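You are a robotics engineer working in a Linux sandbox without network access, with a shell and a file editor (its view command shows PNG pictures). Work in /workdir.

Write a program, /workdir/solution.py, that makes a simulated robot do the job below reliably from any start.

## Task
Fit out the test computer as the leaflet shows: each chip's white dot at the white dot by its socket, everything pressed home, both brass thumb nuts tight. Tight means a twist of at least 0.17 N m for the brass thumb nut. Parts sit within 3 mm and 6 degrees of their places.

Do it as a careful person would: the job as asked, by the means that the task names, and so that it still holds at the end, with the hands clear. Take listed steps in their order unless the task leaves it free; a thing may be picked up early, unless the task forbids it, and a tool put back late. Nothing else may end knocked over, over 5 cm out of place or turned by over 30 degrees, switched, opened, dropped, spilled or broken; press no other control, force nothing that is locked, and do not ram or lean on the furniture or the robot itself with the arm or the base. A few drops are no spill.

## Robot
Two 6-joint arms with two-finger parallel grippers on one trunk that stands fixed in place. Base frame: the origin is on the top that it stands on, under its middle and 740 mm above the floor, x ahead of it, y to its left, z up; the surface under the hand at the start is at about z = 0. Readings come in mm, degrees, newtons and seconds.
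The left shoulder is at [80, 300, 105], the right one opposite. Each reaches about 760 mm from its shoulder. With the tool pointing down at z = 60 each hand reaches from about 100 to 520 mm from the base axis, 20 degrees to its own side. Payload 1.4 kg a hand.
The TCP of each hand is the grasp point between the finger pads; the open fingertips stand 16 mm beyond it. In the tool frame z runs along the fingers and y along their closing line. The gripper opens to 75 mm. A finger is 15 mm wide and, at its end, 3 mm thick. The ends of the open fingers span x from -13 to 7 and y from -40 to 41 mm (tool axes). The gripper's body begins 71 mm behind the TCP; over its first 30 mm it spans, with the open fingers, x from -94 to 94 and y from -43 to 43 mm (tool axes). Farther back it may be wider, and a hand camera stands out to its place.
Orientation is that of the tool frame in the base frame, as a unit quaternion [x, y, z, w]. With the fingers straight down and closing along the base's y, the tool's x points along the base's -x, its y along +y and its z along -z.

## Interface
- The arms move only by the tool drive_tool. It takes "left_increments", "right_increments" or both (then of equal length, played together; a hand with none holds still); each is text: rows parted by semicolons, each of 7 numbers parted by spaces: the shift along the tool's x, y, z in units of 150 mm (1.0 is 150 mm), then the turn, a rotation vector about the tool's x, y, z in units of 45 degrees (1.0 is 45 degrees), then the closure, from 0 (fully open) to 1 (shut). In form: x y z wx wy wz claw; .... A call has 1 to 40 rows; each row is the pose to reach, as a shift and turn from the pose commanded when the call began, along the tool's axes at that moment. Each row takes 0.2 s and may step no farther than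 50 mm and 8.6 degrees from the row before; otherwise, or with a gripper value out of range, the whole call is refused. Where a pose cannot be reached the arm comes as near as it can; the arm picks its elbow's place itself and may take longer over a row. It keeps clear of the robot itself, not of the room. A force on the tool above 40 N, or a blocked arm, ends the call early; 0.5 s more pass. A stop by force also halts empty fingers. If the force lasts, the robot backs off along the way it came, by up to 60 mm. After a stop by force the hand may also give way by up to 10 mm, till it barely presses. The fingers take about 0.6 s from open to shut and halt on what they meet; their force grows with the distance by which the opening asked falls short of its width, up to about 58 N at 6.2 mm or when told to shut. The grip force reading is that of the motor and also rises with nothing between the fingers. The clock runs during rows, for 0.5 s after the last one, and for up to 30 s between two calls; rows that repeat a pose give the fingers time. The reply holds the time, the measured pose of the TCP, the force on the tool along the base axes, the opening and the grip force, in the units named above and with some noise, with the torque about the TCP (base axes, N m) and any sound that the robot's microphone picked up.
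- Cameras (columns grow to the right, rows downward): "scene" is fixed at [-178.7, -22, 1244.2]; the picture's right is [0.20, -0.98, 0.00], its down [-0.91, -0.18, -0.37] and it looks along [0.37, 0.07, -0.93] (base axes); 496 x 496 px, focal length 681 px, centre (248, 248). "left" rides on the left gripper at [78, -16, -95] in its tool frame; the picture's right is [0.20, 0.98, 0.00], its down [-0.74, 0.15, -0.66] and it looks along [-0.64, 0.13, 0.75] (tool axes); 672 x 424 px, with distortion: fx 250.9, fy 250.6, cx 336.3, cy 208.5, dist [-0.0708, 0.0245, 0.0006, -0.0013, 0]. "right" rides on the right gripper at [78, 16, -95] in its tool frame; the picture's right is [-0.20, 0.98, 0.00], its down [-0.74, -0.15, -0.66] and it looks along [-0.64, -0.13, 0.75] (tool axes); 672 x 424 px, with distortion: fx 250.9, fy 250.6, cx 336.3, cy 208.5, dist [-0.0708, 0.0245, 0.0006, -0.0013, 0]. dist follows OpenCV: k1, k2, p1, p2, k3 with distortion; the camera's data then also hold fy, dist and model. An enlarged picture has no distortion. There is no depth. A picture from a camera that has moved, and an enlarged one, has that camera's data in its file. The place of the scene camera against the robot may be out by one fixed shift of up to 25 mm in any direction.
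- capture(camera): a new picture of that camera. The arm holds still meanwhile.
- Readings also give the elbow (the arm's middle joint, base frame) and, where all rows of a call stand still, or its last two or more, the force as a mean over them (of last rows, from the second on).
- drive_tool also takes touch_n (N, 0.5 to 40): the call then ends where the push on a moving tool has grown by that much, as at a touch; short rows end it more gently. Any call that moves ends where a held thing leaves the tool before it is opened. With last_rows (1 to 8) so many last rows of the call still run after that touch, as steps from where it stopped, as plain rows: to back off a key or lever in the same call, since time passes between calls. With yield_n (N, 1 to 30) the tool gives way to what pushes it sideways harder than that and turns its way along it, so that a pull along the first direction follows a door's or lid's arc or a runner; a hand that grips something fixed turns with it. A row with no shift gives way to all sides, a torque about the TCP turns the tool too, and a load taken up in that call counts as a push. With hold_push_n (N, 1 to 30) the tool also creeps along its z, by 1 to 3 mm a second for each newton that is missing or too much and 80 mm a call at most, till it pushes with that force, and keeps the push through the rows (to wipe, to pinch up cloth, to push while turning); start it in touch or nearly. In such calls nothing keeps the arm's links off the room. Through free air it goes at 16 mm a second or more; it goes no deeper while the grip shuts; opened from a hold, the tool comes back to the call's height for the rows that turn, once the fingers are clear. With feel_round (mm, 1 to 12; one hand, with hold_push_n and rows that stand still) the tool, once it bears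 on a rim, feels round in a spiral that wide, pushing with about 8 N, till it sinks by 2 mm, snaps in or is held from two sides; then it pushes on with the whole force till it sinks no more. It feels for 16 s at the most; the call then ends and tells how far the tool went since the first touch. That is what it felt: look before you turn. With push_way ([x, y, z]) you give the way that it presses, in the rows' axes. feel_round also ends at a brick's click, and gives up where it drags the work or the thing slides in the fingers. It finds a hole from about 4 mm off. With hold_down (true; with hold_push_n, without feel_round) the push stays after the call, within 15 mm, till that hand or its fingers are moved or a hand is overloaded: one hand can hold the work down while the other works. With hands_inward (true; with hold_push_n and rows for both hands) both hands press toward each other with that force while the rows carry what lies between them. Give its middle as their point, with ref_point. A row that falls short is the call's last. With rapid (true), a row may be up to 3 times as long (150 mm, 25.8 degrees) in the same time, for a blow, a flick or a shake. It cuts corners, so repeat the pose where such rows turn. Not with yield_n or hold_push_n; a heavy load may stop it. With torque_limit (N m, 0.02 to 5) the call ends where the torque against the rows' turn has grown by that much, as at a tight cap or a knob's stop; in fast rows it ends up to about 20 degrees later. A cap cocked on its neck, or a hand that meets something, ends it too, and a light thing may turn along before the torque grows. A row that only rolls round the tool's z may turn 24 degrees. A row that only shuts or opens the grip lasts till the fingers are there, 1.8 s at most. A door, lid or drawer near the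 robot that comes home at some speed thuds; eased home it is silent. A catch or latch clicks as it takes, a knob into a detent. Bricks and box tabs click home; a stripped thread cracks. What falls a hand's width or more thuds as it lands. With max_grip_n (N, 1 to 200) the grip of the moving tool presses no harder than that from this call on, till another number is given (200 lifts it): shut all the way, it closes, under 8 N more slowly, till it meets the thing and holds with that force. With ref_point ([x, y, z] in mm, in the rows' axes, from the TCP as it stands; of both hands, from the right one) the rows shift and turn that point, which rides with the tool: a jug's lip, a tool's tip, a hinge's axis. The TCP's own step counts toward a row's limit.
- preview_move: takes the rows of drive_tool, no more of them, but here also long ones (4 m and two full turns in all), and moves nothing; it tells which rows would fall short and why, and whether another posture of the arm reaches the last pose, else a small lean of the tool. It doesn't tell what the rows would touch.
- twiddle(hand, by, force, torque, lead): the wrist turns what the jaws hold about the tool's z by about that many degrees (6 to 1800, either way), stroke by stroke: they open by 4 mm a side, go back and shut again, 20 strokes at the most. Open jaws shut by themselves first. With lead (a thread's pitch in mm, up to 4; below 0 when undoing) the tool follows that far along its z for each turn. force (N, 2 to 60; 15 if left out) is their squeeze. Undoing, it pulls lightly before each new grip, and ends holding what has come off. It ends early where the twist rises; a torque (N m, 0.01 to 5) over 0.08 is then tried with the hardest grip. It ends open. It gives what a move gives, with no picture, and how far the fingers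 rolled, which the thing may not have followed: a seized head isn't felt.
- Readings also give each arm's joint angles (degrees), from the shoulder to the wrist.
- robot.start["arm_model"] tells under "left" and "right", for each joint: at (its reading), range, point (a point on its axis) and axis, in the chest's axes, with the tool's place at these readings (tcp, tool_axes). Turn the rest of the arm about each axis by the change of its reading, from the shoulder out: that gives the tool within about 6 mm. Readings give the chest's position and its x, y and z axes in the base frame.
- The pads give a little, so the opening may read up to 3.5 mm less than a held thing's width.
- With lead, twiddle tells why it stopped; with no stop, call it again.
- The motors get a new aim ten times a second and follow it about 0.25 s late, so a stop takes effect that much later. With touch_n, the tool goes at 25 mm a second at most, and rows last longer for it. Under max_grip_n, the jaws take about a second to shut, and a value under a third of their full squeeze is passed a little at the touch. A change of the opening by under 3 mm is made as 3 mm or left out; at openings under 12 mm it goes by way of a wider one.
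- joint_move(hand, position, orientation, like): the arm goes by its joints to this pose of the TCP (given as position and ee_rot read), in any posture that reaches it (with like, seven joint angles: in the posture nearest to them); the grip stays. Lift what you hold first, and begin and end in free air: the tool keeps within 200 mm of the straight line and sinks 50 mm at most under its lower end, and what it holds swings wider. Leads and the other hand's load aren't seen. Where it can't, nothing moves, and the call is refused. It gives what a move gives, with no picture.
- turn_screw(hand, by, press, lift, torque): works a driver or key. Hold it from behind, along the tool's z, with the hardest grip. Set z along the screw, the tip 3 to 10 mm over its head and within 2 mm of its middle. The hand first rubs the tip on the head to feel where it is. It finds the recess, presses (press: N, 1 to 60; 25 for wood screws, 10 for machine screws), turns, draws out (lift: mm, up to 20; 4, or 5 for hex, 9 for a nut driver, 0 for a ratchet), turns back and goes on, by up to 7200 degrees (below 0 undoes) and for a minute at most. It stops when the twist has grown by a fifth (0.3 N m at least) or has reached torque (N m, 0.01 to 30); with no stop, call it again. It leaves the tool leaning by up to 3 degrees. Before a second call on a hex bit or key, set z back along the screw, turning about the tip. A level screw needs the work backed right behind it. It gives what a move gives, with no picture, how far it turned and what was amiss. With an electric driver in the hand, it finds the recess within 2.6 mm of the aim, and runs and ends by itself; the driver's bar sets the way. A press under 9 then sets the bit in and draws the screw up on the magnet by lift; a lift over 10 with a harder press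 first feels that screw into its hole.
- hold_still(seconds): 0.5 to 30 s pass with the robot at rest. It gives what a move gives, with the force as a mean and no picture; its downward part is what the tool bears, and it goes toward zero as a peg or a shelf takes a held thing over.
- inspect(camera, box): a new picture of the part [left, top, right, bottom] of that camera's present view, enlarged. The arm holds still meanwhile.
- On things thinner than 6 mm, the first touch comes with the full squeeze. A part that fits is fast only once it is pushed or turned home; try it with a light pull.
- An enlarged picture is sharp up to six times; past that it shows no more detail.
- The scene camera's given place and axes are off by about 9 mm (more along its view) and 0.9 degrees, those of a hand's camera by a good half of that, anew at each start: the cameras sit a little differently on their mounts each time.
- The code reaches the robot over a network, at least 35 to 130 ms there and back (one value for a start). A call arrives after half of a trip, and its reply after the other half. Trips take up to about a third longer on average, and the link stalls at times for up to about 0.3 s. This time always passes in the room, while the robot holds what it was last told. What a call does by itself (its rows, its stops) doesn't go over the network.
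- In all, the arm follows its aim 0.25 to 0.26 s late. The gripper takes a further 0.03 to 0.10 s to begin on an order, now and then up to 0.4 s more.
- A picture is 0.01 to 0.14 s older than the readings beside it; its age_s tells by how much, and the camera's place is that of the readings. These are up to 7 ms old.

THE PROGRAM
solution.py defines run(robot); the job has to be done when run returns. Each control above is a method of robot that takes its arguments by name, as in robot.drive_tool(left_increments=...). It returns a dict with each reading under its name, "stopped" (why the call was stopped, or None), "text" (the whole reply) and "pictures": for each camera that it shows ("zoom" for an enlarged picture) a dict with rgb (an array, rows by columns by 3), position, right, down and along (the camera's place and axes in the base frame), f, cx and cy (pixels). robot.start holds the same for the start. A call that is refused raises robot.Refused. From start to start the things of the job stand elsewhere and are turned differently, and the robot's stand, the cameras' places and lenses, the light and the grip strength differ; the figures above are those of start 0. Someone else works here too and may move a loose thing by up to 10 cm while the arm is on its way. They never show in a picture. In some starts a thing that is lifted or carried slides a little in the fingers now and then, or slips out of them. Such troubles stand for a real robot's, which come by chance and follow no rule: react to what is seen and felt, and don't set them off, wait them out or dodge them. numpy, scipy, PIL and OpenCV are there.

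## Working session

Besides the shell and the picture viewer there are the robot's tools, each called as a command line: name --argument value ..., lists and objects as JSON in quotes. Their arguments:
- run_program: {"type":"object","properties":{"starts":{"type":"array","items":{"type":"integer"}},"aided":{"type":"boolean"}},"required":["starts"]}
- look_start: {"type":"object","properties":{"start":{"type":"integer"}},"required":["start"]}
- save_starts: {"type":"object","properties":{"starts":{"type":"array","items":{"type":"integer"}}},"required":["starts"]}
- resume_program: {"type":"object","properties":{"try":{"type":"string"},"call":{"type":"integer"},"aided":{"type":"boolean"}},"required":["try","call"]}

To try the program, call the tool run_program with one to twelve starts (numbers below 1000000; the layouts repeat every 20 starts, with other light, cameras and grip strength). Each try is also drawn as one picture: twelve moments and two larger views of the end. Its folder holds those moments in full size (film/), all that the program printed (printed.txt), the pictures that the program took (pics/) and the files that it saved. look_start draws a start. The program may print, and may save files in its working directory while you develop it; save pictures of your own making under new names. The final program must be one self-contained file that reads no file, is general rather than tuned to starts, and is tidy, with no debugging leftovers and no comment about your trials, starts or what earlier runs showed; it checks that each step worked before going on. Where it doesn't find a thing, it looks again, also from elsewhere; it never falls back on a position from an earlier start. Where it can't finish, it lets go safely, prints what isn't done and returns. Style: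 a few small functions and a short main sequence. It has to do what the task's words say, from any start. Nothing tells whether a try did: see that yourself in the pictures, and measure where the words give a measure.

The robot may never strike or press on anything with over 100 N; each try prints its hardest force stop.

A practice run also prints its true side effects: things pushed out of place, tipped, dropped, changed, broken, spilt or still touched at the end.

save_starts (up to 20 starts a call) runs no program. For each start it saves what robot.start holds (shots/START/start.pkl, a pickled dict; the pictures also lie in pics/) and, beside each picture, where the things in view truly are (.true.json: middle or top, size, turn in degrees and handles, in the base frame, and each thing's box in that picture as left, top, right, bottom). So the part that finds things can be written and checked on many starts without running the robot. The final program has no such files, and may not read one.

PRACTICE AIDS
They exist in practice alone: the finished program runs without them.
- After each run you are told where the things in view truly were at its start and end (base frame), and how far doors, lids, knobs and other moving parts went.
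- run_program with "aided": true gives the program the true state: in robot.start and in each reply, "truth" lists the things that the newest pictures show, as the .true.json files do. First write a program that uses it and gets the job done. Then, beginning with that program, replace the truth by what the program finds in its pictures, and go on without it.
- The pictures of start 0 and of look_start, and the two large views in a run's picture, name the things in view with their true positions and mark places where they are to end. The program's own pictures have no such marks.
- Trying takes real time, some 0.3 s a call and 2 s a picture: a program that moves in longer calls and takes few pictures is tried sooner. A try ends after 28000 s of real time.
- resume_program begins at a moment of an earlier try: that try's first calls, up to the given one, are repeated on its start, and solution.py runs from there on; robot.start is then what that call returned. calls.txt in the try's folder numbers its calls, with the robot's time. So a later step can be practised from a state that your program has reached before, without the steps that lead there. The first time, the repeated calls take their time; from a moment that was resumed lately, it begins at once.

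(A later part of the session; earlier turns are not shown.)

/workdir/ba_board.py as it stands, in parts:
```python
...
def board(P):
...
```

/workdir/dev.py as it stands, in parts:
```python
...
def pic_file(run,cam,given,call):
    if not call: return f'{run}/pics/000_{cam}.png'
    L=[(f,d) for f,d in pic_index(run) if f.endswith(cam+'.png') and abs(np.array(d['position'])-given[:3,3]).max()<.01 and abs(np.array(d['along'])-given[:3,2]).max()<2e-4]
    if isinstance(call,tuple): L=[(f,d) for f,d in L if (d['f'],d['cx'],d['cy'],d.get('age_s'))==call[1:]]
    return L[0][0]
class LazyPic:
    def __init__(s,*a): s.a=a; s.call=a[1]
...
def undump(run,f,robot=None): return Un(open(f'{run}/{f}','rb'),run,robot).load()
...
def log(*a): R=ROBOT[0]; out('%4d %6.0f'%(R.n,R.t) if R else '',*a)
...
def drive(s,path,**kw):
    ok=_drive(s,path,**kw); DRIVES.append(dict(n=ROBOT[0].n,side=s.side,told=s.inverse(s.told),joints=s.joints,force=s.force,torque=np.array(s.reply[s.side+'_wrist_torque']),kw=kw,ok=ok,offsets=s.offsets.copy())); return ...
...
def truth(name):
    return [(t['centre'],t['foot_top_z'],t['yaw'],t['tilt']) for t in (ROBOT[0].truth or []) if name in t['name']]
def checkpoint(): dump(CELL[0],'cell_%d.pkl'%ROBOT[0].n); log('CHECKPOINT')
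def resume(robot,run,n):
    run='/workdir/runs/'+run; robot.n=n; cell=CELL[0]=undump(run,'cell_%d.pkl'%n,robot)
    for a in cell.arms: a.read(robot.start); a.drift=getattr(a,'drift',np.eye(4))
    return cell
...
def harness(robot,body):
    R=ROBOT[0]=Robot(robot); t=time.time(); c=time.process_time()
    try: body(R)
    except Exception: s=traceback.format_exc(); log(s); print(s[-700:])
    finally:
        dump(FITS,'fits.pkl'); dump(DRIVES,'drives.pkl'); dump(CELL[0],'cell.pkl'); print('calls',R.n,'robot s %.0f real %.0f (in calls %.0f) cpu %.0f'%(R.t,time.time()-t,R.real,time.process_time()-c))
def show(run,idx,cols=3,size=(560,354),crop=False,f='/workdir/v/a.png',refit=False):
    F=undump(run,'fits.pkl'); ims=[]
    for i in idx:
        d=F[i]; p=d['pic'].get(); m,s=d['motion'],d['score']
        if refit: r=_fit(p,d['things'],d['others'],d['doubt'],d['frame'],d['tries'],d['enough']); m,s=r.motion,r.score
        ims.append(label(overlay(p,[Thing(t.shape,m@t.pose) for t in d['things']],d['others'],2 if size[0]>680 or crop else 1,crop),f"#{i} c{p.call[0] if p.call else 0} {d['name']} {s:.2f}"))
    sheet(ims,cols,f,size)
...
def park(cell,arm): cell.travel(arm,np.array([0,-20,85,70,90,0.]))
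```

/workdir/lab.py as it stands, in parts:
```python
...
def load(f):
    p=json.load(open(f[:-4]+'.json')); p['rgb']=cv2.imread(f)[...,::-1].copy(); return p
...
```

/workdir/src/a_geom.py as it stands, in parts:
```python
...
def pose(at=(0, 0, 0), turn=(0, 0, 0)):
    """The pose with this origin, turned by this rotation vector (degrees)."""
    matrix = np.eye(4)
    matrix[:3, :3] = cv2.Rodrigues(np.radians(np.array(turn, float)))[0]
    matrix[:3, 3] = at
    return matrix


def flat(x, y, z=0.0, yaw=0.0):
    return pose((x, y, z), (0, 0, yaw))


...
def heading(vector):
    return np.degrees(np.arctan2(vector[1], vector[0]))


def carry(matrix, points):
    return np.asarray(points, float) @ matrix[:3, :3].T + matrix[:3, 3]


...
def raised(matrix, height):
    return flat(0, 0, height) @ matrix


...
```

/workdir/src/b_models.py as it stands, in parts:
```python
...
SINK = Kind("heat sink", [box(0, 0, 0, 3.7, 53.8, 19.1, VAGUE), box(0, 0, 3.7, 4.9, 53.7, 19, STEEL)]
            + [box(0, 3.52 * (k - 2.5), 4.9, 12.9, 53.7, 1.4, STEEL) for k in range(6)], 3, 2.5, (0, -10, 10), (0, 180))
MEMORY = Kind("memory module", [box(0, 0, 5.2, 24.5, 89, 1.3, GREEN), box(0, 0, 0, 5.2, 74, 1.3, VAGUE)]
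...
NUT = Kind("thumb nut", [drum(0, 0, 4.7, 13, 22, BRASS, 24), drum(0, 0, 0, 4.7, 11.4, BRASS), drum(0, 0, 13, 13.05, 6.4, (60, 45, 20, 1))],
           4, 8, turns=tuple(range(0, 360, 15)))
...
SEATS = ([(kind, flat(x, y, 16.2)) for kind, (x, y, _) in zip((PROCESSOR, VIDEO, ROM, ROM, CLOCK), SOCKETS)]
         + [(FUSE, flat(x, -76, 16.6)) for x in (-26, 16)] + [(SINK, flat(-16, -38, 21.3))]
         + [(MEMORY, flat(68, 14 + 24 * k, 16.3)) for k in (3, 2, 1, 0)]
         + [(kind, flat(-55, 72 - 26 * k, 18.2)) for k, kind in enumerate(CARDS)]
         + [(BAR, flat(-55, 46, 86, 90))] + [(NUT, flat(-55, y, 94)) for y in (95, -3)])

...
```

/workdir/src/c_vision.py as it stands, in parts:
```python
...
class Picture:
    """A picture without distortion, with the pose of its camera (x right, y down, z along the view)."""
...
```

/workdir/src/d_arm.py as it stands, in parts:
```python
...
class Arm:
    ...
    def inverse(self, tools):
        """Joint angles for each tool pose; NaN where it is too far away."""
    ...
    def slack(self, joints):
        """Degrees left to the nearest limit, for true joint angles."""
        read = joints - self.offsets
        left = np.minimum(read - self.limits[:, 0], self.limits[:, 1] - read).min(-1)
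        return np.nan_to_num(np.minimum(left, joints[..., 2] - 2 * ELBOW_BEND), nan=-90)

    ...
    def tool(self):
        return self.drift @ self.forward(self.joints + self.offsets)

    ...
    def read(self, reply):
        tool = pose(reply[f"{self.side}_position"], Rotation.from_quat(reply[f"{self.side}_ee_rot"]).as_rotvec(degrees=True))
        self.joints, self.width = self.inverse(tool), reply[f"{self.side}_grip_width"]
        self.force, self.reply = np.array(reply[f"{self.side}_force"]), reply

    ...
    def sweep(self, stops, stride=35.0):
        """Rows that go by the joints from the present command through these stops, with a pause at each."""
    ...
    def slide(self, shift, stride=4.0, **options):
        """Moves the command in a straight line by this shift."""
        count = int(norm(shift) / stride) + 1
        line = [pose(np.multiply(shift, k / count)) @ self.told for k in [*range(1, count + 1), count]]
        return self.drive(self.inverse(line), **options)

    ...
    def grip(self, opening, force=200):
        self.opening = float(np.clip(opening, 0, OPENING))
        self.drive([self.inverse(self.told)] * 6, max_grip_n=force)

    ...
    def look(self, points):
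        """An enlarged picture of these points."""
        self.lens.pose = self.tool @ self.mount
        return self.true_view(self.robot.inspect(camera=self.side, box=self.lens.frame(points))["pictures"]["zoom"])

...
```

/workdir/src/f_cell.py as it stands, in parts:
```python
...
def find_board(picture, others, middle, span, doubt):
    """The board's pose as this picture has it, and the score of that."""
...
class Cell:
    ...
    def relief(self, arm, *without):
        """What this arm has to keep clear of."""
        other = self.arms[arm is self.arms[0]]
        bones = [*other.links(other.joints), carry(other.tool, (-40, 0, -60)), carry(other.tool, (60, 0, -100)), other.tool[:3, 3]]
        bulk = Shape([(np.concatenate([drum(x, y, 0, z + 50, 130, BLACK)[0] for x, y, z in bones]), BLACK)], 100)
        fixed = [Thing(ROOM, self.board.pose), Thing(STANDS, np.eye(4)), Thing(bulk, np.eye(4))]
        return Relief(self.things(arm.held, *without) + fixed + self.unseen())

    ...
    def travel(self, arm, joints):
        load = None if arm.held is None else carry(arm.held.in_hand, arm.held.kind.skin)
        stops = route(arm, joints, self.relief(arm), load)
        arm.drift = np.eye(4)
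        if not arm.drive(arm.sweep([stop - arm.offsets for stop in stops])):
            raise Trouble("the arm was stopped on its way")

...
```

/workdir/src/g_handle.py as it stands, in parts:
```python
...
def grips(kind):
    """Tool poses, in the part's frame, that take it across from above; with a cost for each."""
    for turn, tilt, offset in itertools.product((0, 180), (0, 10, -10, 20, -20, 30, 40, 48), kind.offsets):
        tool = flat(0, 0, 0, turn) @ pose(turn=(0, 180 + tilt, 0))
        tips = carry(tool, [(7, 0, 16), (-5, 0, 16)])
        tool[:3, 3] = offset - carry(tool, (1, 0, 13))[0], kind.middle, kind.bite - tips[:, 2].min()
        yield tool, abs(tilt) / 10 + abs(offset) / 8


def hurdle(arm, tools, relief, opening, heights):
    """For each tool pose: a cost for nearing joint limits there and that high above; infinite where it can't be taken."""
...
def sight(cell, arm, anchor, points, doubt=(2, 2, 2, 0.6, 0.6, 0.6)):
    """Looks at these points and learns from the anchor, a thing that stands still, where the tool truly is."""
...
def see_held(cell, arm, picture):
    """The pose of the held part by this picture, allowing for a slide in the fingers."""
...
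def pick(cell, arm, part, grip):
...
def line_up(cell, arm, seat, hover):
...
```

```bash
cd /workdir; cut -c1-230 runs/024_start6/log.txt | grep -v "fit#.*\(TRAY\|BOARD\)"
```

```text
  56      0 PLAN video chip left [  1.    0.   19.8   0.  180.    0. ]
  59    139    fit#1 see_part video chip 0.76 n=87 [-2.7 -1.3  0.  -0.1 -0.  -3.7] 0.0s
  61    141    fit#3 see_part video chip 0.75 n=87 [-0.1 -0.1 -0.  -0.   0.   0. ] 0.0s
  63    143    fit#5 see_part video chip 0.76 n=87 [ 0.1 -0.1 -0.  -0.   0.  -0.3] 0.0s
  64    146 gripped [ 0.06 -0.    0.07  0.    0.11 -0.  ] 15.1
  65    148 CHECKPOINT
  67    155    fit#7 see_held video chip 0.67 n=86 [ 1.   0.1  0.   0.  -0.2 -0.6] 0.1s
  67    155    fit#8 see_held video chip 0.67 n=107 [ 0.7  0.9  0.6  1.4 -0.1 -0.7] 0.4s
  67    155 miss [ -0.24   1.34 -12.04   0.12   0.5    0.38] in hand [ 1.03  0.1   0.01  0.01 -0.19 -0.64]
  73    166    fit#10 see_held video chip 0.71 n=84 [ 1.1  0.3 -0.1 -0.  -0.4 -0.2] 0.1s
  73    166    fit#11 see_held video chip 0.82 n=74 [ 1.1  1.   0.3  1.4 -0.3  0.2] 0.4s
  73    166 SLID 0.7085073631551081 0.8167226785380343
  73    166 miss [ 0.21 -0.28 -1.2  -1.14  0.33 -0.55] in hand [ 0.  0. -0.  0. -0.  0.]
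  78    174    fit#13 see_held video chip 0.83 n=85 [ 0.3  0.1  0.  -0.2 -0.6 -0.1] 0.0s
  78    174    fit#14 see_held video chip 0.83 n=84 [ 0.3  0.3  0.3 -0.  -0.4 -0.1] 0.4s
  78    174 miss [-0.64  0.13 -0.63  0.17  0.54  0.2 ] in hand [ 0.35  0.12  0.04 -0.16 -0.55 -0.13]
  83    183    fit#16 see_held video chip 0.85 n=84 [-0.1  0.  -0.  -0.  -0.3 -0.2] 0.0s
  83    183    fit#17 see_held video chip 0.85 n=84 [-0.1  0.  -0.  -0.  -0.3 -0.2] 0.4s
  83    183 miss [ 0.08  0.35 -0.7   0.03 -0.32  0.21] in hand [-0.07  0.04 -0.01 -0.03 -0.3  -0.19]
  83    183 CHECKPOINT
  84    185 down [-0.36  0.61  2.48  0.14  0.31 -0.21] [ 0.1 -2.1  5.2] [([277.0, 46.0, 21.0], [17.0, 26.0], -91.0, 1)]
  85    187 push 8 [-0.89  0.48  1.08  0.06  0.4  -0.21] [ 1.  -1.2 11.2] [0.09, 0.14, 0.01]
  86    188 push 14 [-1.19  0.38  0.68  0.06  0.4  -0.21] [-1.   1.7 16.2] [0.03, 0.0, -0.02]
  87    190 push 20 [-1.47  0.26 -0.41 -0.02  0.32 -0.21] [ 0.5 -1.7 21.8] [0.14, 0.09, 0.06]
  88    191 push 27 [-2.5   1.05 -1.93  0.23  0.72 -0.21] [-1.2  0.6 27.5] [0.1, 0.06, 0.07]
  89    193 relaxed [-0.3   0.95  0.89 -0.03  0.16 -0.05] [-0.6 -0.7  2.7]
  90    193    fit#19 see_held video chip 0.75 n=82 [ 0.1 -0.5  0.3  0.1 -0.2 -0.6] 0.0s
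  90    193    fit#20 see_held video chip 0.77 n=103 [-0.2 -0.2  0.1  1.2 -0.1 -1.3] 0.4s
  90    193 left [-0.31  0.79  1.22  0.24  0.29 -0.52] [([277.0, 46.0, 20.0], [16.0, 24.0], -91.0, 0)]
  90    193 CHECKPOINT
  93    198    fit#22 body video chip 0.84 n=93 [ 0.1  0.2  0.1  0.7 -0.1 -0.2] 0.0s
  93    198 released [ 0.08  0.25  0.1   0.74 -0.09 -0.21] [([277.0, 46.0, 20.0], [16.0, 24.0], -91.0, 0)]
  97    206 top [0.81 0.74 0.84] [ 0.9 -2.5  3.6]
  98    210 push 30 [-0.01 -2.77 -4.25] [ 0.7 -1.4 30.2]
  99    212 relaxed [0.32 0.67 1.19] [-1.5  0.2  2.8]
 101    215    fit#24 body video chip 0.95 n=81 [ 0.1  0.1 -0.   0.7 -0.1 -0.1] 0.0s
 101    215 pressed [ 0.15  0.15 -0.01  0.73 -0.14 -0.1 ] [([277.0, 46.0, 20.0], [16.0, 24.0], -91.0, 0)]
 101    215 CHECKPOINT
 101    215 PLAN heat sink left [  1.   0.  19.   0. 180.   0.]
 104    223    fit#25 sight heat sink 0.77 n=532 [-5.1 -0.6 -1.8  0.1  0.3  0. ] 0.1s
 106    225    fit#26 sight heat sink 0.87 n=544 [ 0.  -0.  -2.  -0.7  0.4  0.1] 0.1s
 109    230    fit#27 sight heat sink 0.90 n=535 [-0.2 -0.1 -0.1 -0.2  0.4  0. ] 0.1s
 110    232 gripped [-0.02 -0.    0.45  0.   -0.21 -0.  ] 18.4
 111    234 CHECKPOINT
 113    240    fit#29 see_held heat sink 0.76 n=447 [ 0.7  0.5 -0.1 -0.2 -0.1 -0.2] 0.3s
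 113    240    fit#30 see_held heat sink 0.79 n=452 [ 0.6  1.8  1.3 -0.2 -1.1 -0.1] 1.0s
 113    240 miss [ -0.47   1.82 -10.7    0.21   0.07   0.34] in hand [ 0.74  0.47 -0.09 -0.23 -0.06 -0.23]
 119    252    fit#32 see_held heat sink 0.77 n=466 [ 1.3  0.3 -0.   0.  -0.7 -0.1] 0.1s
 119    252    fit#33 see_held heat sink 0.77 n=470 [ 1.1  1.4  0.9 -0.1 -1.1 -0.1] 1.1s
 119    252 miss [-1.    0.03 -1.62 -0.1   0.78 -0.18] in hand [ 1.28  0.32 -0.04  0.   -0.74 -0.08]
 121    255    fit#35 see_held heat sink 0.73 n=455 [ 1.   0.5  0.  -0.2 -0.8 -0.2] 0.3s
 121    255    fit#36 see_held heat sink 0.78 n=464 [ 0.7  1.8  1.3 -0.1 -0.9 -0.2] 1.2s
 121    255 miss [ 0.07  0.54 -0.06  0.2   0.29 -0.04] in hand [ 0.99  0.46  0.01 -0.17 -0.76 -0.21]
 121    255 CHECKPOINT
 122    259 down [-0.33  0.39  2.45 -0.12 -0.37  0.04] [ 1.2 -1.6  5.1] [([277.0, 46.0, 30.0], [23.0, 37.0], -90.0, 1)]
 123    260 push 8 [-1.27  0.16  1.76 -0.2  -0.28  0.04] [-1.6  1.4 11.3] [0.02, 0.03, 0.02]
 124    262 push 14 [-1.08 -0.06  0.16 -0.28 -0.21 -0.12] [-1.6 -2.  18. ] [0.18, 0.06, 0.0]
 125    263 push 20 [-1.33 -0.16 -0.13 -0.28 -0.04 -0.12] [-1.  -1.3 22.2] [0.17, 0.07, 0.05]
 126    264 push 27 [-2.79  1.26 -1.86  0.05  0.11 -0.12] [-0.8 -0.6 26.7] [0.07, 0.03, 0.06]
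 127    266 relaxed [-0.42  0.63  1.37 -0.28 -0.37  0.04] [-1.  -0.4  3.2]
 128    266    fit#38 see_held heat sink 0.72 n=468 [ 1.1  0.2  0.1  0.  -0.5 -0.1] 0.3s
 128    266    fit#39 see_held heat sink 0.75 n=468 [ 0.9  1.5  1.2  0.1 -0.7 -0.1] 1.2s
 128    266 left [-0.31  0.95  1.64 -0.06 -0.13  0.13] [([277.0, 46.0, 29.0], [22.0, 36.0], -90.0, 1)]
 128    266 CHECKPOINT
 131    272    fit#41 body heat sink 0.79 n=537 [-0.1  0.5  1.  -0.3 -0.2  0.1] 0.1s
 131    272 released [-0.07  0.51  1.   -0.27 -0.2   0.06] [([277.0, 46.0, 29.0], [22.0, 35.0], -90.0, 0)]
 134    279 top [0.82 0.4  1.67] [ 1.6 -1.4  4.3]
 135    283 push 30 [-0.3  -2.39 -3.82] [ 0.  -2.3 29.5]
 136    285 relaxed [0.53 0.45 1.71] [-0.6  0.1  3.2]
 138    287    fit#43 body heat sink 0.85 n=442 [-0.1  0.5  1.2 -0.1  0.5  0. ] 0.1s
 138    287 pressed [-0.13  0.51  1.18 -0.14  0.45  0.03] [([277.0, 46.0, 29.0], [22.0, 35.0], -90.0, 0)]
 138    287 CHECKPOINT
 138    287 PLAN clamp bar left [ -13.73    0.     18.47 -179.32    0.     15.69]
 141    292    fit#44 sight clamp bar 0.74 n=514 [-0.6  0.6 -1.7  0.2  0.  -0. ] 0.8s
 143    295    fit#45 sight clamp bar 0.70 n=557 [ 0.1 -0.1 -0.3 -0.  -0.1  0. ] 0.8s
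 145    298    fit#46 sight clamp bar 0.65 n=613 [-0.2 -0.4 -0.1  0.  -0.  -0. ] 0.9s
 146    301 gripped [ 1.1  -0.    0.07 -0.    0.09 -0.  ] 16.9
 147    303 CHECKPOINT
 149    308    fit#48 see_held clamp bar 0.71 n=440 [ 0.5  0.   0.1 -0.2  0.3 -0.4] 0.3s
 149    308    fit#49 see_held clamp bar 0.72 n=442 [ 0.5  0.   0.  -0.1  0.3 -0.4] 0.8s
 149    308 miss [-2.57  4.56 -9.92  0.29 -0.16  0.91] in hand [ 0.48  0.01  0.07 -0.18  0.28 -0.38]
 152    313    fit#51 see_held clamp bar 0.67 n=462 [ 0.8  0.1  0.2 -0.4  0.3 -0.3] 0.3s
 152    313    fit#52 see_held clamp bar 0.69 n=461 [ 0.8  0.1  0.1 -0.4  0.2 -0.3] 0.9s
 152    313 miss [ 0.19 -0.5  -0.04  0.03  0.26 -0.09] in hand [ 0.77  0.07  0.22 -0.4   0.29 -0.33]
 152    313 CHECKPOINT
 153    318 down [ 0.11 -0.18  1.16 -0.6  -0.6  -0.1 ] [ 4.2 -3.2  4.8] [([361.0, 86.0, 91.0], [86.0, 96.0], 90.0, 1)]
 154    320 push 4 [-0.01 -0.01 -0.18 -0.61 -0.83  0.02] [ 0.9 -1.9  5.8] [0.03, 0.1, -0.02]
 155    321 push 8 [-0.22 -0.05 -0.6  -0.49 -0.83 -0.09] [-6.6  3.   5.8] [-0.1, -0.33, 0.0]
 156    322 relaxed [ 0.16  0.19  0.24 -0.61 -0.72  0.02] [-1.7  1.7 -0.5]
 157    322    fit#54 see_held clamp bar 0.53 n=407 [ 1.   0.4  0.7  0.3  0.4 -0.8] 0.3s
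 157    322    fit#55 see_held clamp bar 0.60 n=412 [ 0.8  0.5  0.4 -0.2  1.5 -0.4] 0.9s
 157    322 left [ 0.09  0.28  0.73  0.04 -0.83 -0.44] [([361.0, 86.0, 91.0], [86.0, 95.0], 90.0, 1)]
 157    322 CHECKPOINT
 160    328    fit#57 body clamp bar 0.60 n=468 [-0.   0.2  0.6 -0.   0.4  0.1] 0.3s
 160    328 released [-0.04  0.23  0.58 -0.02  0.41  0.08] [([361.0, 86.0, 91.0], [87.0, 95.0], 90.0, 0)]
 160    328 CHECKPOINT
```

```bash
cd /workdir; python -c "
from dev import *
show('runs/024_start6',[37,41,43,52,54,57],3,(620,392))"; ls runs/024_start6/film | head -20
```

```text
00_129s.png
01_139s.png
02_158s.png
03_168s.png
04_188s.png
05_201s.png
06_225s.png
07_240s.png
08_270s.png
09_285s.png
10_318s.png
11_328s.png
```

View /workdir/v/a.png

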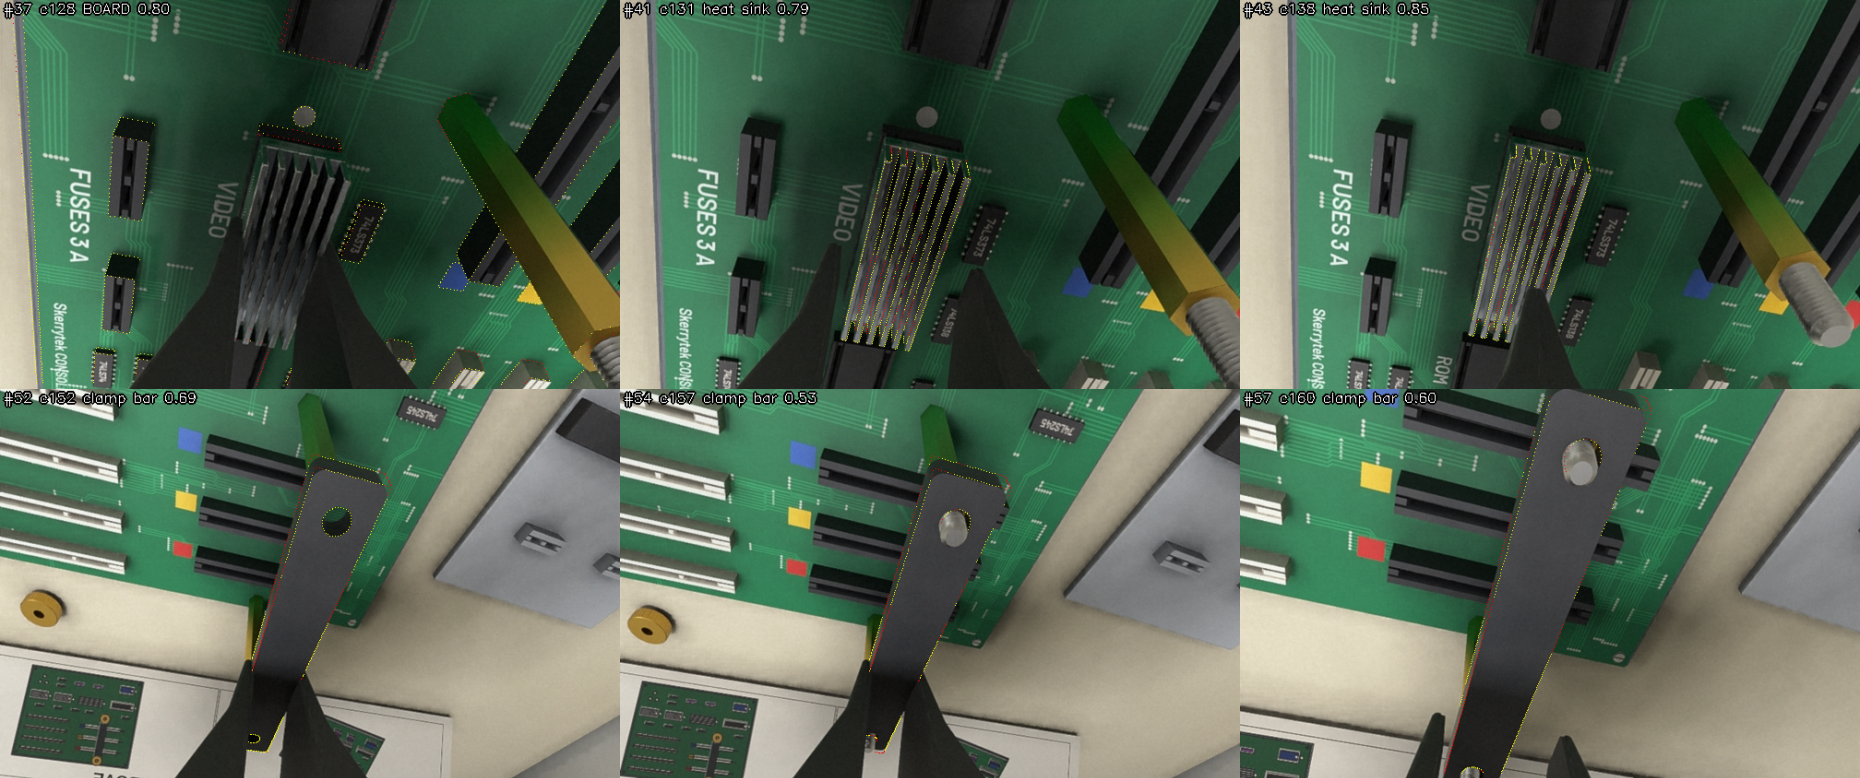

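```bash
cd /workdir; cat > t20.py <<'E'
from dev import *
class R: pass
for st in (0,4,5,6,7,9,12,13,16,2,1):
    r=R(); r.start=pickle.load(open(f'shots/{st}/start.pkl','rb')); arms=[Arm(r,s) for s in('left','right')]
    B=find_board(Picture(r.start['pictures']['scene']),[],(300,100),450,(10,10,.3,.1,.1,4))[1]; line=f'{st:2d} {B[:2,3].round()} '
    for v in (95,):
        for arm in arms:
            res=[]
            for tilt in (-20,-10,0,10,20,30,40):
                T=np.array([B@flat(-55,v,104,y)@pose(turn=(0,180+tilt,0))@flat(0,0,-13) for y in range(0,720,5)]); ok=arm.slack(arm.inverse(T))>2
                best=run=0
                for o in ok: run=run+1 if o else 0; best=max(best,run)
                res.append(best*5)
            line+=f' | v{v} {arm.side[0]} r={abs(complex(*carry(B,(-55,v,0))[:2])-arm.foot):.0f} {res}'
    print(line)
    if st==6:
        print(arms[0].limits)
        for tilt in (0,20):
            for y in range(0,360,30): print(tilt,y,arms[0].inverse(B@flat(-55,95,104,y)@pose(turn=(0,180+tilt,0))@flat(0,0,-13)))
E
python t20.py
```

```text
 0 [294.  35.]  | v95 l r=391 [200, 235, 90, 50, 45, 40, 40] | v95 r r=510 [0, 0, 0, 0, 15, 20, 20]
 4 [321.  29.]  | v95 l r=415 [180, 200, 45, 40, 40, 40, 35] | v95 r r=525 [0, 0, 0, 0, 10, 15, 20]
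 5 [320.  10.]  | v95 l r=428 [170, 170, 30, 35, 35, 35, 35] | v95 r r=509 [30, 0, 0, 0, 10, 20, 20]
 6 [323.  36.]  | v95 l r=414 [185, 205, 50, 40, 40, 40, 40] | v95 r r=530 [0, 0, 0, 0, 5, 10, 15]
[[-148.  173.]
 [ -88.  118.]
 [   2.  175.]
 [ -88.   88.]
 [   2.  178.]
 [-118.  118.]]
0 0 [ 35.24  40.23  51.95  87.82  90.   -54.23]
0 30 [ 33.    45.9   42.1   91.99  90.   -26.47]
0 60 [30.2  48.29 37.8  93.9  90.    0.73]
0 90 [27.42 45.66 42.54 91.8  90.   27.95]
0 120 [25.22 39.88 52.54 87.58 90.   55.76]
0 150 [24.19 33.28 63.3  83.41 90.   84.72]
0 180 [ 24.75  27.3   72.46  80.24  90.   115.28]
0 210 [ 27.    23.09  78.55  78.36  90.   147.53]
0 240 [  30.37   21.61   80.61   77.77   90.   -179.1 ]
0 270 [  33.71   23.25   78.31   78.43   90.   -145.75]
0 300 [  35.88   27.58   72.04   80.38   90.   -113.59]
0 330 [ 36.35  33.63  62.75  83.62  90.   -83.12]
20 0 [ 40.99    nan    nan    nan 104.84 -46.71]
20 30 [ 35.96    nan    nan    nan  97.84 -22.23]
20 60 [30.12   nan   nan   nan 89.78  0.61]
20 90 [24.29   nan   nan   nan 81.75 23.5 ]
20 120 [19.34   nan   nan   nan 74.84 48.1 ]
20 150 [16.29 37.01 63.28 84.45 70.55 76.01]
20 180 [ 16.55  20.47  88.16  65.27  70.92 108.11]
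20 210 [ 21.49   8.26 104.11  51.61  77.85 143.74]
20 240 [  30.54    3.64  109.6    46.75   90.37 -178.99]
20 270 [  39.46    8.76  103.5    52.15  102.7  -141.76]
20 300 [  44.13   21.27   87.05   66.18  109.26 -106.28]
20 330 [ 44.17  38.02  61.65  85.61 109.32 -74.4 ]
 7 [298.  47.]  | v95 l r=384 [200, 235, 240, 55, 50, 45, 40] | v95 r r=523 [0, 0, 0, 0, 10, 15, 20]
 9 [311.  25.]  | v95 l r=409 [185, 210, 55, 45, 40, 40, 40] | v95 r r=514 [0, 0, 0, 0, 10, 15, 20]
12 [305.  15.]  | v95 l r=411 [185, 205, 55, 40, 40, 40, 40] | v95 r r=502 [70, 0, 0, 0, 15, 20, 20]
13 [315.  46.]  | v95 l r=403 [185, 225, 70, 45, 40, 45, 40] | v95 r r=532 [0, 0, 0, 0, 5, 15, 15]
16 [308.  28.]  | v95 l r=405 [190, 220, 60, 45, 45, 40, 40] | v95 r r=515 [0, 0, 0, 0, 10, 15, 20]
 2 [300. 203.]  | v95 l r=337 [220, 235, 250, 75, 60, 55, 50] | v95 r r=651 [0, 0, 0, 0, 0, 0, 0]
 1 [310. 346.]  | v95 l r=359 [210, 235, 245, 65, 55, 50, 45] | v95 r r=781 [0, 0, 0, 0, 0, 0, 0]
```

```bash
cd /workdir; sed -i 's/(0, 10, -10, 20, -20, 30, 40, 48), kind.offsets/(0, -10, 10, -20, 20, -30, 30, -40, -48), kind.offsets/' src/g_handle.py
sed -i 's/flat(-16, -38, 21.3)/flat(-16, -38, 22.3)/; s/flat(-55, 46, 86, 90)/flat(-55, 46, 86.6, 90)/; s/flat(-55, y, 94)/flat(-55, y, 94.5)/; s/for k in range(6)\], 3, 2.5,/for k in range(6)], 3, 1.6,/' src/b_models.py
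cat > solution.py <<'E'
import sys; sys.path.insert(0,'/workdir')
from dev import *
def body(robot):
    cell=resume(robot,'024_start6',160); left,right=cell.arms
    cell.parts[5].pose=cell.board.pose@SEATS[7][1]; cell.parts[6].pose=cell.board.pose@SEATS[15][1]
    park(cell,left)
    for pi,spot_ in ((8,(165,-60)),(7,(120,-120))):
        part=cell.parts[pi]; goal=flat(*spot_); tools,costs=(np.array(c) for c in zip(*grips(NUT))); relief=cell.relief(right,part)
        part.pose=flat(*part.pose[:2,3],0,heading(part.pose[:2,3]-(60,-300))); goal=flat(*spot_,0,heading(np.subtract(spot_,(60,-300))))
        c=costs+hurdle(right,part.pose@tools,relief,32,(0,12,24))+hurdle(right,goal@tools,relief,32,(0,12,24)); log(c); grip=tools[c.argmin()]
        pick(cell,right,part,grip)
        cell.travel(right,right.inverse(raised(goal,12)@inv(part.in_hand))); right.slide((0,0,-18),3); log('down',gap(goal,right.tool@part.in_hand),right.force)
        right.grip(36); right.slide((0,0,30)); right.held=None; part.pose=goal; log(truth('nut'))
    park(cell,right); checkpoint()
    part=cell.parts[8]; seat=cell.board.pose@SEATS[17][1]; arm=left
    part.pose=flat(*part.pose[:2,3],0,heading(part.pose[:2,3]-(60,300))); seat=flat(*seat[:3,3],heading(seat[:2,3]-(60,300)))
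    pick(cell,arm,part,tools[0]); checkpoint()
    cell.travel(arm,arm.inverse(raised(seat,part.kind.depth+14)@inv(part.in_hand)))
    line_up(cell,arm,seat,part.kind.depth+4); around=carry(seat, list(itertools.product((-45, 45), (-30, 30), (0,)))); held=inv(arm.tool)@part.pose; checkpoint()
    at=lambda:gap(seat,arm.tool@held)
    arm.slide((0,0,-part.kind.depth-4),2); log('down',at(),arm.force,truth('nut'))
    see_held(cell,arm,sight(cell,arm,cell.board,around)); log('left',gap(seat,part.pose)); checkpoint()
    for k in range(4):
        arm.read(robot.twiddle(hand='left',by=360,force=15,torque=0.25,lead=1)); log('tw',at(),arm.force,arm.reply['left_wrist_torque'],arm.width,truth('nut'))
        arm.look(around)
def run(robot): harness(robot,body)
E
```

```text
(no output)
```

resume_program --try "runs/024_start6" --call 160 --aided true

```text
start 6: the program ran to its end; ended at 328 s after 0 calls; force stops 0; side effects: none; picture: runs/025_start6/film.png
truly, at the start (base frame, mm): card clamp bar middle [451.0, 63.0, 4.0], turned 2.0 degrees; processor chip middle [203.0, 226.0, 16.0], turned -93.0 degrees; video chip middle [295.0, 262.0, 16.0], turned 87.0 degrees; test rom chip middle [207.0, 300.0, 16.0], turned 87.0 degrees; test rom chip middle [251.0, 290.0, 16.0], turned -93.0 degrees; clock chip middle [248.0, 222.0, 18.0], turned -93.0 degrees; heat sink middle [459.0, 330.0, 6.0], turned 49.0 degrees; blade fuse middle [147.0, 27.0, 3.0], turned 143.0 degrees; blade fuse middle [151.0, 112.0, 3.0], turned 65.0 degrees; memory module middle [146.0, -208.0, 20.0], turned -89.0 degrees; memory module middle [174.0, -208.0, 20.0], turned -89.0 degrees; memory module middle [202.0, -208.0, 20.0], turned -89.0 degrees; memory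 module middle [230.0, -208.0, 20.0], turned -89.0 degrees; blue plug-in card middle [300.0, -207.0, 41.0], turned -89.0 degrees; yellow plug-in card middle [334.0, -207.0, 41.0], turned -89.0 degrees; red plug-in card middle [266.0, -207.0, 41.0], turned -89.0 degrees
truly, at the end (base frame, mm): card clamp bar middle [361.0, 86.0, 91.0], turned 90.0 degrees; processor chip middle [204.0, 227.0, 16.0], turned -94.0 degrees; clock chip middle [249.0, 223.0, 18.0], turned -94.0 degrees; heat sink middle [277.0, 46.0, 29.0], turned -90.0 degrees; blade fuse middle [147.0, 27.0, 3.0], turned 143.0 degrees; blade fuse middle [151.0, 112.0, 3.0], turned 65.0 degrees; memory module middle [146.0, -208.0, 20.0], turned -89.0 degrees; memory module middle [174.0, -208.0, 20.0], turned -89.0 degrees; memory module middle [202.0, -208.0, 20.0], turned -89.0 degrees; memory module middle [230.0, -208.0, 20.0], turned -89.0 degrees; blue plug-in card middle [300.0, -207.0, 41.0], turned -89.0 degrees; yellow plug-in card middle [334.0, -207.0, 41.0], turned -89.0 degrees; red plug-in card middle [266.0, -207.0, 41.0], turned -89.0 degrees; brass thumb nut middle [456.0, -52.0, 7.0], turned -144.0 degrees; brass thumb nut middle [434.0, -195.0, 7.0], turned -156.0 degrees; test computer board middle [315.0, 30.0, 51.0], turned -90.0 degrees
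t).load()
                                         ~~~~~~~~~~~~~~~~~~~~~~~~~~~~~~~~~~~~~~~~~~^^
  File "/workdir/dev.py", line 28, in persistent_load
    if p[0]=='pic': return LazyPic(s.run,*p[1:]) if s.robot is None else LazyPic(s.run,*p[1:]).get()
                                                                         ~~~~~~~~~~~~~~~~~~~~~~~~~^^
  File "/workdir/dev.py", line 42, in get
    d=json.load(open(f[:-4]+'.json')); d['rgb']=cv2.imread(f)[...,::-1].copy(); p=Picture(d,tint); p.pose,p.given=P,given; p.call,p.cam,p.tint=call,cam,tint; return p
                ~~~~^^^^^^^^^^^^^^^^
FileNotFoundError: [Errno 2] No such file or directory: '/workdir/runs/024_start6/pics/000_left.json'

calls 160 robot s 0 real 0 (in calls 0) cpu 0
```

```bash
cd /workdir; cut -c1-520 runs/025_start6/log.txt
```

```text
 160      0 Traceback (most recent call last):
  File "/workdir/dev.py", line 105, in harness
    try: body(R)
         ~~~~^^^
  File "solution.py", line 4, in body
    cell=resume(robot,'024_start6',160); left,right=cell.arms
  File "/workdir/dev.py", line 94, in resume
    run='/workdir/runs/'+run; robot.n=n; cell=CELL[0]=undump(run,'cell_%d.pkl'%n,robot)
                                                      ~~~~~~^^^^^^^^^^^^^^^^^^^^^^^^^^^
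  File "/workdir/dev.py", line 45, in undump
    def undump(run,f,robot=None): return Un(open(f'{run}/{f}','rb'),run,robot).load()
                                         ~~~~~~~~~~~~~~~~~~~~~~~~~~~~~~~~~~~~~~~~~~^^
  File "/workdir/dev.py", line 28, in persistent_load
    if p[0]=='pic': return LazyPic(s.run,*p[1:]) if s.robot is None else LazyPic(s.run,*p[1:]).get()
                                                                         ~~~~~~~~~~~~~~~~~~~~~~~~~^^
  File "/workdir/dev.py", line 42, in get
    d=json.load(open(f[:-4]+'.json')); d['rgb']=cv2.imread(f)[...,::-1].copy(); p=Picture(d,tint); p.pose,p.given=P,given; p.call,p.cam,p.tint=call,cam,tint; return p
                ~~~~^^^^^^^^^^^^^^^^
FileNotFoundError: [Errno 2] No such file or directory: '/workdir/runs/024_start6/pics/000_left.json'
```

```bash
cd /workdir; ls shots/6/pics runs/024_start6/pics | head -20; python - <<'E'
s=open('dev.py').read()
s=s.replace("""    if not call: return f'{run}/pics/000_{cam}.png'
""","""    if not call:
        f=f'{run}/pics/000_{cam}.png'
        return f if os.path.exists(f) else sorted(glob.glob(f"/workdir/runs/*_start{run.split('_start')[1]}/pics/000_{cam}.png"))[0]
""")
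s=s.replace("""    return L[0][0]
""","""    if not L:
        for other in sorted(glob.glob(f"/workdir/runs/*_start{run.split('_start')[1]}"))[::-1]:
            if os.path.basename(other)<os.path.basename(run): return pic_file(other,cam,given,call)
    return L[0][0]
""")
open('dev.py','w').write(s)
E
python -c "
from dev import *
class R: pass
c=undump('/workdir/runs/024_start6','cell_160.pkl',R()); print(c.arms[0].offsets)"
```

```text
runs/024_start6/pics:
078_zoom.json
078_zoom.png
080_zoom.json
080_zoom.png
082_zoom.json
082_zoom.png
087_zoom.json
087_zoom.png
094_zoom.json
094_zoom.png
100_zoom.json
100_zoom.png
106_zoom.json
106_zoom.png
114_zoom.json
114_zoom.png
117_zoom.json
117_zoom.png
127_zoom.json
[ 0.03  0.53 -0.45 -0.83 -1.75  1.22]
```

resume_program --try "runs/024_start6" --call 160 --aided true

```text
start 6: the program ran to its end; ended at 357 s after 15 calls; force stops 0; side effects: none; picture: runs/026_start6/film.png
truly, at the start (base frame, mm): card clamp bar middle [451.0, 63.0, 4.0], turned 2.0 degrees; processor chip middle [203.0, 226.0, 16.0], turned -93.0 degrees; video chip middle [295.0, 262.0, 16.0], turned 87.0 degrees; test rom chip middle [207.0, 300.0, 16.0], turned 87.0 degrees; test rom chip middle [251.0, 290.0, 16.0], turned -93.0 degrees; clock chip middle [248.0, 222.0, 18.0], turned -93.0 degrees; heat sink middle [459.0, 330.0, 6.0], turned 49.0 degrees; blade fuse middle [147.0, 27.0, 3.0], turned 143.0 degrees; blade fuse middle [151.0, 112.0, 3.0], turned 65.0 degrees; memory module middle [146.0, -208.0, 20.0], turned -89.0 degrees; memory module middle [174.0, -208.0, 20.0], turned -89.0 degrees; memory module middle [202.0, -208.0, 20.0], turned -89.0 degrees; memory module middle [230.0, -208.0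, 20.0], turned -89.0 degrees; blue plug-in card middle [300.0, -207.0, 41.0], turned -89.0 degrees; yellow plug-in card middle [334.0, -207.0, 41.0], turned -89.0 degrees; red plug-in card middle [266.0, -207.0, 41.0], turned -89.0 degrees
truly, at the end (base frame, mm): card clamp bar middle [361.0, 86.0, 91.0], turned 90.0 degrees; processor chip middle [204.0, 227.0, 16.0], turned -94.0 degrees; test rom chip middle [208.0, 300.0, 16.0], turned 86.0 degrees; test rom chip middle [253.0, 291.0, 16.0], turned -94.0 degrees; clock chip middle [249.0, 223.0, 18.0], turned -94.0 degrees; heat sink middle [277.0, 46.0, 29.0], turned -90.0 degrees; blade fuse middle [147.0, 27.0, 3.0], turned 143.0 degrees; blade fuse middle [151.0, 112.0, 3.0], turned 65.0 degrees; memory module middle [202.0, -208.0, 20.0], turned -89.0 degrees; memory module middle [230.0, -208.0, 20.0], turned -89.0 degrees; blue plug-in card middle [300.0, -207.0, 41.0], turned -89.0 degrees; yellow plug-in card middle [334.0, -207.0, 41.0], turned -89.0 degrees; red plug-in card middle [266.0, -207.0, 41.0], turned -89.0 degrees; brass thumb nut middle [456.0, -52.0, 7.0], turned -144.0 degrees; brass thumb nut middle [164.0, -56.0, 7.0], turned -104.0 degrees; card holder middle [244.0, -207.0, 11.0], turned -89.0 degrees
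~~^^^
  File "solution.py", line 11, in body
    pick(cell,right,part,grip)
    ~~~~^^^^^^^^^^^^^^^^^^^^^^
  File "/workdir/all.py", line 931, in pick
  File "/workdir/all.py", line 766, in travel
  File "/workdir/dev.py", line 88, in route
    try: return _route(arm,goal,relief,load)
                ~~~~~~^^^^^^^^^^^^^^^^^^^^^^
  File "/workdir/all.py", line 676, in route
  File "/workdir/all.py", line 495, in forward
  File "scipy/spatial/transform/_rotation.pyx", line 2692, in scipy.spatial.transform._rotation.Rotation.__mul__
  File "scipy/spatial/transform/_rotation.pyx", line 870, in scipy.spatial.transform._rotation.Rotation.__init__
ValueError: Found zero norm quaternions in `quat`.

calls 175 robot s 357 real 10 (in calls 9) cpu 1
```

```bash
cd /workdir; cut -c1-520 runs/026_start6/log.txt
```

```text
 161    331 [0.67 1.43  inf  inf  inf  inf  inf  inf  inf  inf  inf  inf  inf  inf  inf  inf  inf  inf]
 164    336    fit#0 sight thumb nut 0.86 n=195 [-6.4 -6.9 -2.7  0.1  0.4 -0.9] 0.1s
 166    338    fit#1 sight thumb nut 0.89 n=186 [ 0.2 -0.7 -0.5  0.   0.3 -0. ] 0.0s
 168    340    fit#2 sight thumb nut 0.92 n=181 [-0.1  0.7 -0.4 -0.1  0.1 -0. ] 0.1s
 169    342 gripped [ 0.41 -0.   -0.41  0.   -0.22 -0.  ] 20.9
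 172    350 down [-0.65  1.15  1.72  0.16 -0.04 -0.19] [0.9 2.5 6.4]
 174    355 [([456.0, -52.0, 7.0], [0.0, 13.0], -144.0, 0), ([164.0, -56.0, 7.0], [0.0, 13.0], -104.0, 0)]
 174    355 [inf inf inf inf inf inf inf inf inf inf inf inf inf inf inf inf inf inf]
 175    357 Traceback (most recent call last):
  File "/workdir/dev.py", line 110, in harness
    try: body(R)
         ~~~~^^^
  File "solution.py", line 11, in body
    pick(cell,right,part,grip)
    ~~~~^^^^^^^^^^^^^^^^^^^^^^
  File "/workdir/all.py", line 931, in pick
  File "/workdir/all.py", line 766, in travel
  File "/workdir/dev.py", line 88, in route
    try: return _route(arm,goal,relief,load)
                ~~~~~~^^^^^^^^^^^^^^^^^^^^^^
  File "/workdir/all.py", line 676, in route
  File "/workdir/all.py", line 495, in forward
  File "scipy/spatial/transform/_rotation.pyx", line 2692, in scipy.spatial.transform._rotation.Rotation.__mul__
  File "scipy/spatial/transform/_rotation.pyx", line 870, in scipy.spatial.transform._rotation.Rotation.__init__
ValueError: Found zero norm quaternions in `quat`.
```

```bash
cd /workdir; cp runs/026_start6/cell.pkl runs/026_start6/cell_175.pkl; python - <<'E'
s=open('solution.py').read()
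a=s.index("    cell=resume"); b=s.index("    park(cell,right)")
s=s[:a]+"    cell=resume(robot,'026_start6',175); left,right=cell.arms; tools,costs=(np.array(c) for c in zip(*grips(NUT)))\n"+s[b:]
open('solution.py','w').write(s)
E
```

```text
(no output)
```

resume_program --try "runs/026_start6" --call 175 --aided true

```text
start 6: the program ran to its end; ended at 632 s after 29 calls; force stops 0; side effects: none; picture: runs/027_start6/film.png
truly, at the start (base frame, mm): card clamp bar middle [451.0, 63.0, 4.0], turned 2.0 degrees; processor chip middle [203.0, 226.0, 16.0], turned -93.0 degrees; video chip middle [295.0, 262.0, 16.0], turned 87.0 degrees; test rom chip middle [207.0, 300.0, 16.0], turned 87.0 degrees; test rom chip middle [251.0, 290.0, 16.0], turned -93.0 degrees; clock chip middle [248.0, 222.0, 18.0], turned -93.0 degrees; heat sink middle [459.0, 330.0, 6.0], turned 49.0 degrees; blade fuse middle [147.0, 27.0, 3.0], turned 143.0 degrees; blade fuse middle [151.0, 112.0, 3.0], turned 65.0 degrees; memory module middle [146.0, -208.0, 20.0], turned -89.0 degrees; memory module middle [174.0, -208.0, 20.0], turned -89.0 degrees; memory module middle [202.0, -208.0, 20.0], turned -89.0 degrees; memory module middle [230.0, -208.0, 20.0], turned -89.0 degrees; blue plug-in card middle [300.0, -207.0, 41.0], turned -89.0 degrees; yellow plug-in card middle [334.0, -207.0, 41.0], turned -89.0 degrees; red plug-in card middle [266.0, -207.0, 41.0], turned -89.0 degrees
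truly, at the end (base frame, mm): card clamp bar middle [362.0, 85.0, 91.0], turned 91.0 degrees; video chip middle [277.0, 46.0, 20.0], turned -91.0 degrees; test rom chip middle [253.0, 291.0, 16.0], turned -94.0 degrees; heat sink middle [277.0, 46.0, 29.0], turned -90.0 degrees; blade fuse middle [147.0, 27.0, 3.0], turned 143.0 degrees; blade fuse middle [151.0, 112.0, 3.0], turned 65.0 degrees; memory module middle [146.0, -208.0, 20.0], turned -89.0 degrees; memory module middle [174.0, -208.0, 20.0], turned -89.0 degrees; memory module middle [202.0, -208.0, 20.0], turned -89.0 degrees; memory module middle [230.0, -208.0, 20.0], turned -89.0 degrees; blue plug-in card middle [300.0, -207.0, 41.0], turned -89.0 degrees; yellow plug-in card middle [334.0, -207.0, 41.0], turned -89.0 degrees; red plug-in card middle [266.0, -207.0, 41.0], turned -89.0 degrees; brass thumb nut middle [456.0, -52.0, 7.0], turned -144.0 degrees; brass thumb nut middle [312.0, 85.0, 107.0], turned -164.0 degrees; test computer board middle [315.0, 30.0, 51.0], turned -90.0 degrees
calls 204 robot s 632 real 74 (in calls 70) cpu 4
```

```bash
cd /workdir; cut -c1-520 runs/027_start6/log.txt
```

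```text
 176    360 CHECKPOINT
 179    367    fit#0 sight thumb nut 0.91 n=192 [ 0.5  1.2  3.8 -0.4 -0.  -0.5] 0.4s
 181    369    fit#1 sight thumb nut 0.88 n=193 [ 0.9  0.1 -0.1 -0.1  0.1 -0.1] 0.1s
 184    373    fit#2 sight thumb nut 0.91 n=195 [-0.1 -0.1 -0.1 -0.  -0.1 -0. ] 0.1s
 185    375 gripped [ 0.41  0.    0.7  -0.    0.05  0.  ] 21.2
 186    378 CHECKPOINT
 188    380    fit#3 sight BOARD 0.79 n=735 [-3.6  2.1 -1.4  0.1  0.5 -0.2] 0.2s
 188    380    fit#4 see_held thumb nut 0.66 n=160 [-0.1  0.3 -0.3  0.2 -0.   0. ] 0.1s
 188    380    fit#5 see_held thumb nut 0.73 n=161 [-1.6  1.1  1.2  2.6  2.5 -0.1] 0.5s
 188    380 miss [-2.26  2.91 -7.4  -0.13  0.41 -0.03] in hand [-0.13  0.34 -0.32  0.16 -0.04  0.01]
 191    385    fit#6 sight BOARD 0.82 n=633 [ 1.6 -0.4  0.3 -0.3 -0.2 -0. ] 0.2s
 191    385    fit#7 see_held thumb nut 0.81 n=159 [ 0.3  0.2  0.2  0.1  0.  -0. ] 0.0s
 191    385    fit#8 see_held thumb nut 0.82 n=158 [-0.8  1.   1.3  2.8  2.3 -0.1] 0.5s
 191    385 miss [ 0.62  0.43 -0.7  -0.41 -0.31 -0.06] in hand [ 0.33  0.21  0.19  0.09  0.04 -0.05]
 194    390    fit#9 sight BOARD 0.80 n=681 [0.4 0.8 0.2 0.  0.  0.2] 0.2s
 194    390    fit#10 see_held thumb nut 0.80 n=159 [ 0.4  0.5 -0.1  0.1  0.  -0.1] 0.0s
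 194    390    fit#11 see_held thumb nut 0.89 n=161 [-1.   1.3  1.3  2.6  2.5 -0.2] 0.5s
 194    390 miss [-0.16  0.48  0.25 -0.    0.15  0.03] in hand [ 0.36  0.48 -0.07  0.12  0.05 -0.06]
 194    390 CHECKPOINT
 195    392 down [ 0.06 -0.21  6.81 -0.42 -0.61 -0.04] [ 3.  -3.6  6.4] [([456.0, -52.0, 7.0], [0.0, 13.0], -144.0, 0), ([312.0, 85.0, 107.0], [100.0, 113.0], -66.0, 0)]
 196    392    fit#12 sight BOARD 0.84 n=697 [ 0.6 -0.3 -0.2  0.1  0.  -0.1] 0.2s
 196    392    fit#13 see_held thumb nut 0.83 n=151 [-0.2  0.4 -0.3 -0.2  0.3  0. ] 0.0s
 196    392    fit#14 see_held thumb nut 0.90 n=164 [-1.9  1.6  1.6  3.   3.1 -0.2] 0.5s
 196    392 left [-1.23  0.25  6.71 -0.81 -0.41  0.17]
 196    392 CHECKPOINT
 197    449   REPLY twiddle {'hand': 'left', 'by': 360, 'force': 15, 'torque': 0.25, 'lead': 1} | the arm has no room for the strokes | fingers rolled: 103.0 / strokes: 5
 197    449 tw [  -3.32   -3.91    1.08    0.13    0.2  -123.61] [ 0.1 -0.3 -0.5] [0.01, 0.0, -0.03] 21.8 [([456.0, -52.0, 7.0], [0.0, 13.0], -144.0, 0), ([312.0, 85.0, 107.0], [100.0, 113.0], -163.0, 0)]
 199    501   REPLY twiddle {'hand': 'left', 'by': 360, 'force': 15, 'torque': 0.25, 'lead': 1} | the arm has no room for the strokes | fingers rolled: 3.0 / strokes: 3
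 199    501 tw [  -9.92   -5.57   -5.24    0.77    1.18 -124.97] [ 0.7 -0.3  0.3] [0.01, 0.0, 0.0] 19.7 [([456.0, -52.0, 7.0], [0.0, 13.0], -144.0, 0), ([312.0, 85.0, 107.0], [100.0, 113.0], -162.0, 0)]
 201    575   REPLY twiddle {'hand': 'left', 'by': 360, 'force': 15, 'torque': 0.25, 'lead': 1} | None | fingers rolled: 3.0 / strokes: 3
 201    575 tw [ -10.29   -5.21   -8.78    1.85    1.24 -125.65] [ 1.  -0.2 -1.3] [0.0, -0.01, 0.02] 75.0 [([456.0, -52.0, 7.0], [0.0, 13.0], -144.0, 0), ([312.0, 85.0, 107.0], [100.0, 113.0], -164.0, 0)]
 203    632   REPLY twiddle {'hand': 'left', 'by': 360, 'force': 15, 'torque': 0.25, 'lead': 1} | the grip shut on nothing | fingers rolled: 0.0 / strokes: 0
 203    632 tw [ -17.39   -8.05  -13.98    2.41    1.97 -127.24] [-0.3 -0.4  1.5] [0.01, -0.02, 0.0] 0.0 [([456.0, -52.0, 7.0], [0.0, 13.0], -144.0, 0), ([312.0, 85.0, 107.0], [100.0, 113.0], -164.0, 0)]
```

```bash
cd /workdir; cat > solution.py <<'E'
import sys; sys.path.insert(0,'/workdir')
from dev import *
def body(robot):
    cell=resume(robot,'027_start6',196); arm=cell.arms[0]; part=arm.held
    seat=cell.board.pose@SEATS[17][1]; seat=flat(*seat[:3,3],heading(seat[:2,3]-(60,300))); grip=inv(part.in_hand); around=carry(seat, list(itertools.product((-45, 45), (-30, 30), (0,))))
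    def arc(a,b,z,push=0):
        n=int(abs(b-a)/7.5)+1
        tools=np.array([seat@flat(0,0,z-push,y)@grip for y in [*np.linspace(a,b,n+1),b]]); q=arm.aim(tools)+arm.lag
        arm.drive(arm.sweep([q[0]])+list(q[1:]))
        log('arc',a,b,gap(seat@flat(0,0,0,b),arm.tool@part.in_hand),arm.force,arm.reply['left_wrist_torque'],arm.width,truth('nut')[-1:])
    z=5.6; arc(0,-95,z,6)
    for k in range(14):
        z=(inv(seat)@arm.tool@part.in_hand)[2,3]-1; z=max(z,0)
        arm.grip(32); arc(-95,95,z); 
        p=arm.look(around)
        arm.grip(0,15); log('grip',arm.width); arc(95,0,z,4); arc(0,-95,z,4)
        if abs(arm.reply['left_wrist_torque'][2])>0.2: break
    checkpoint()
def run(robot): harness(robot,body)
E
```

```text
(no output)
```

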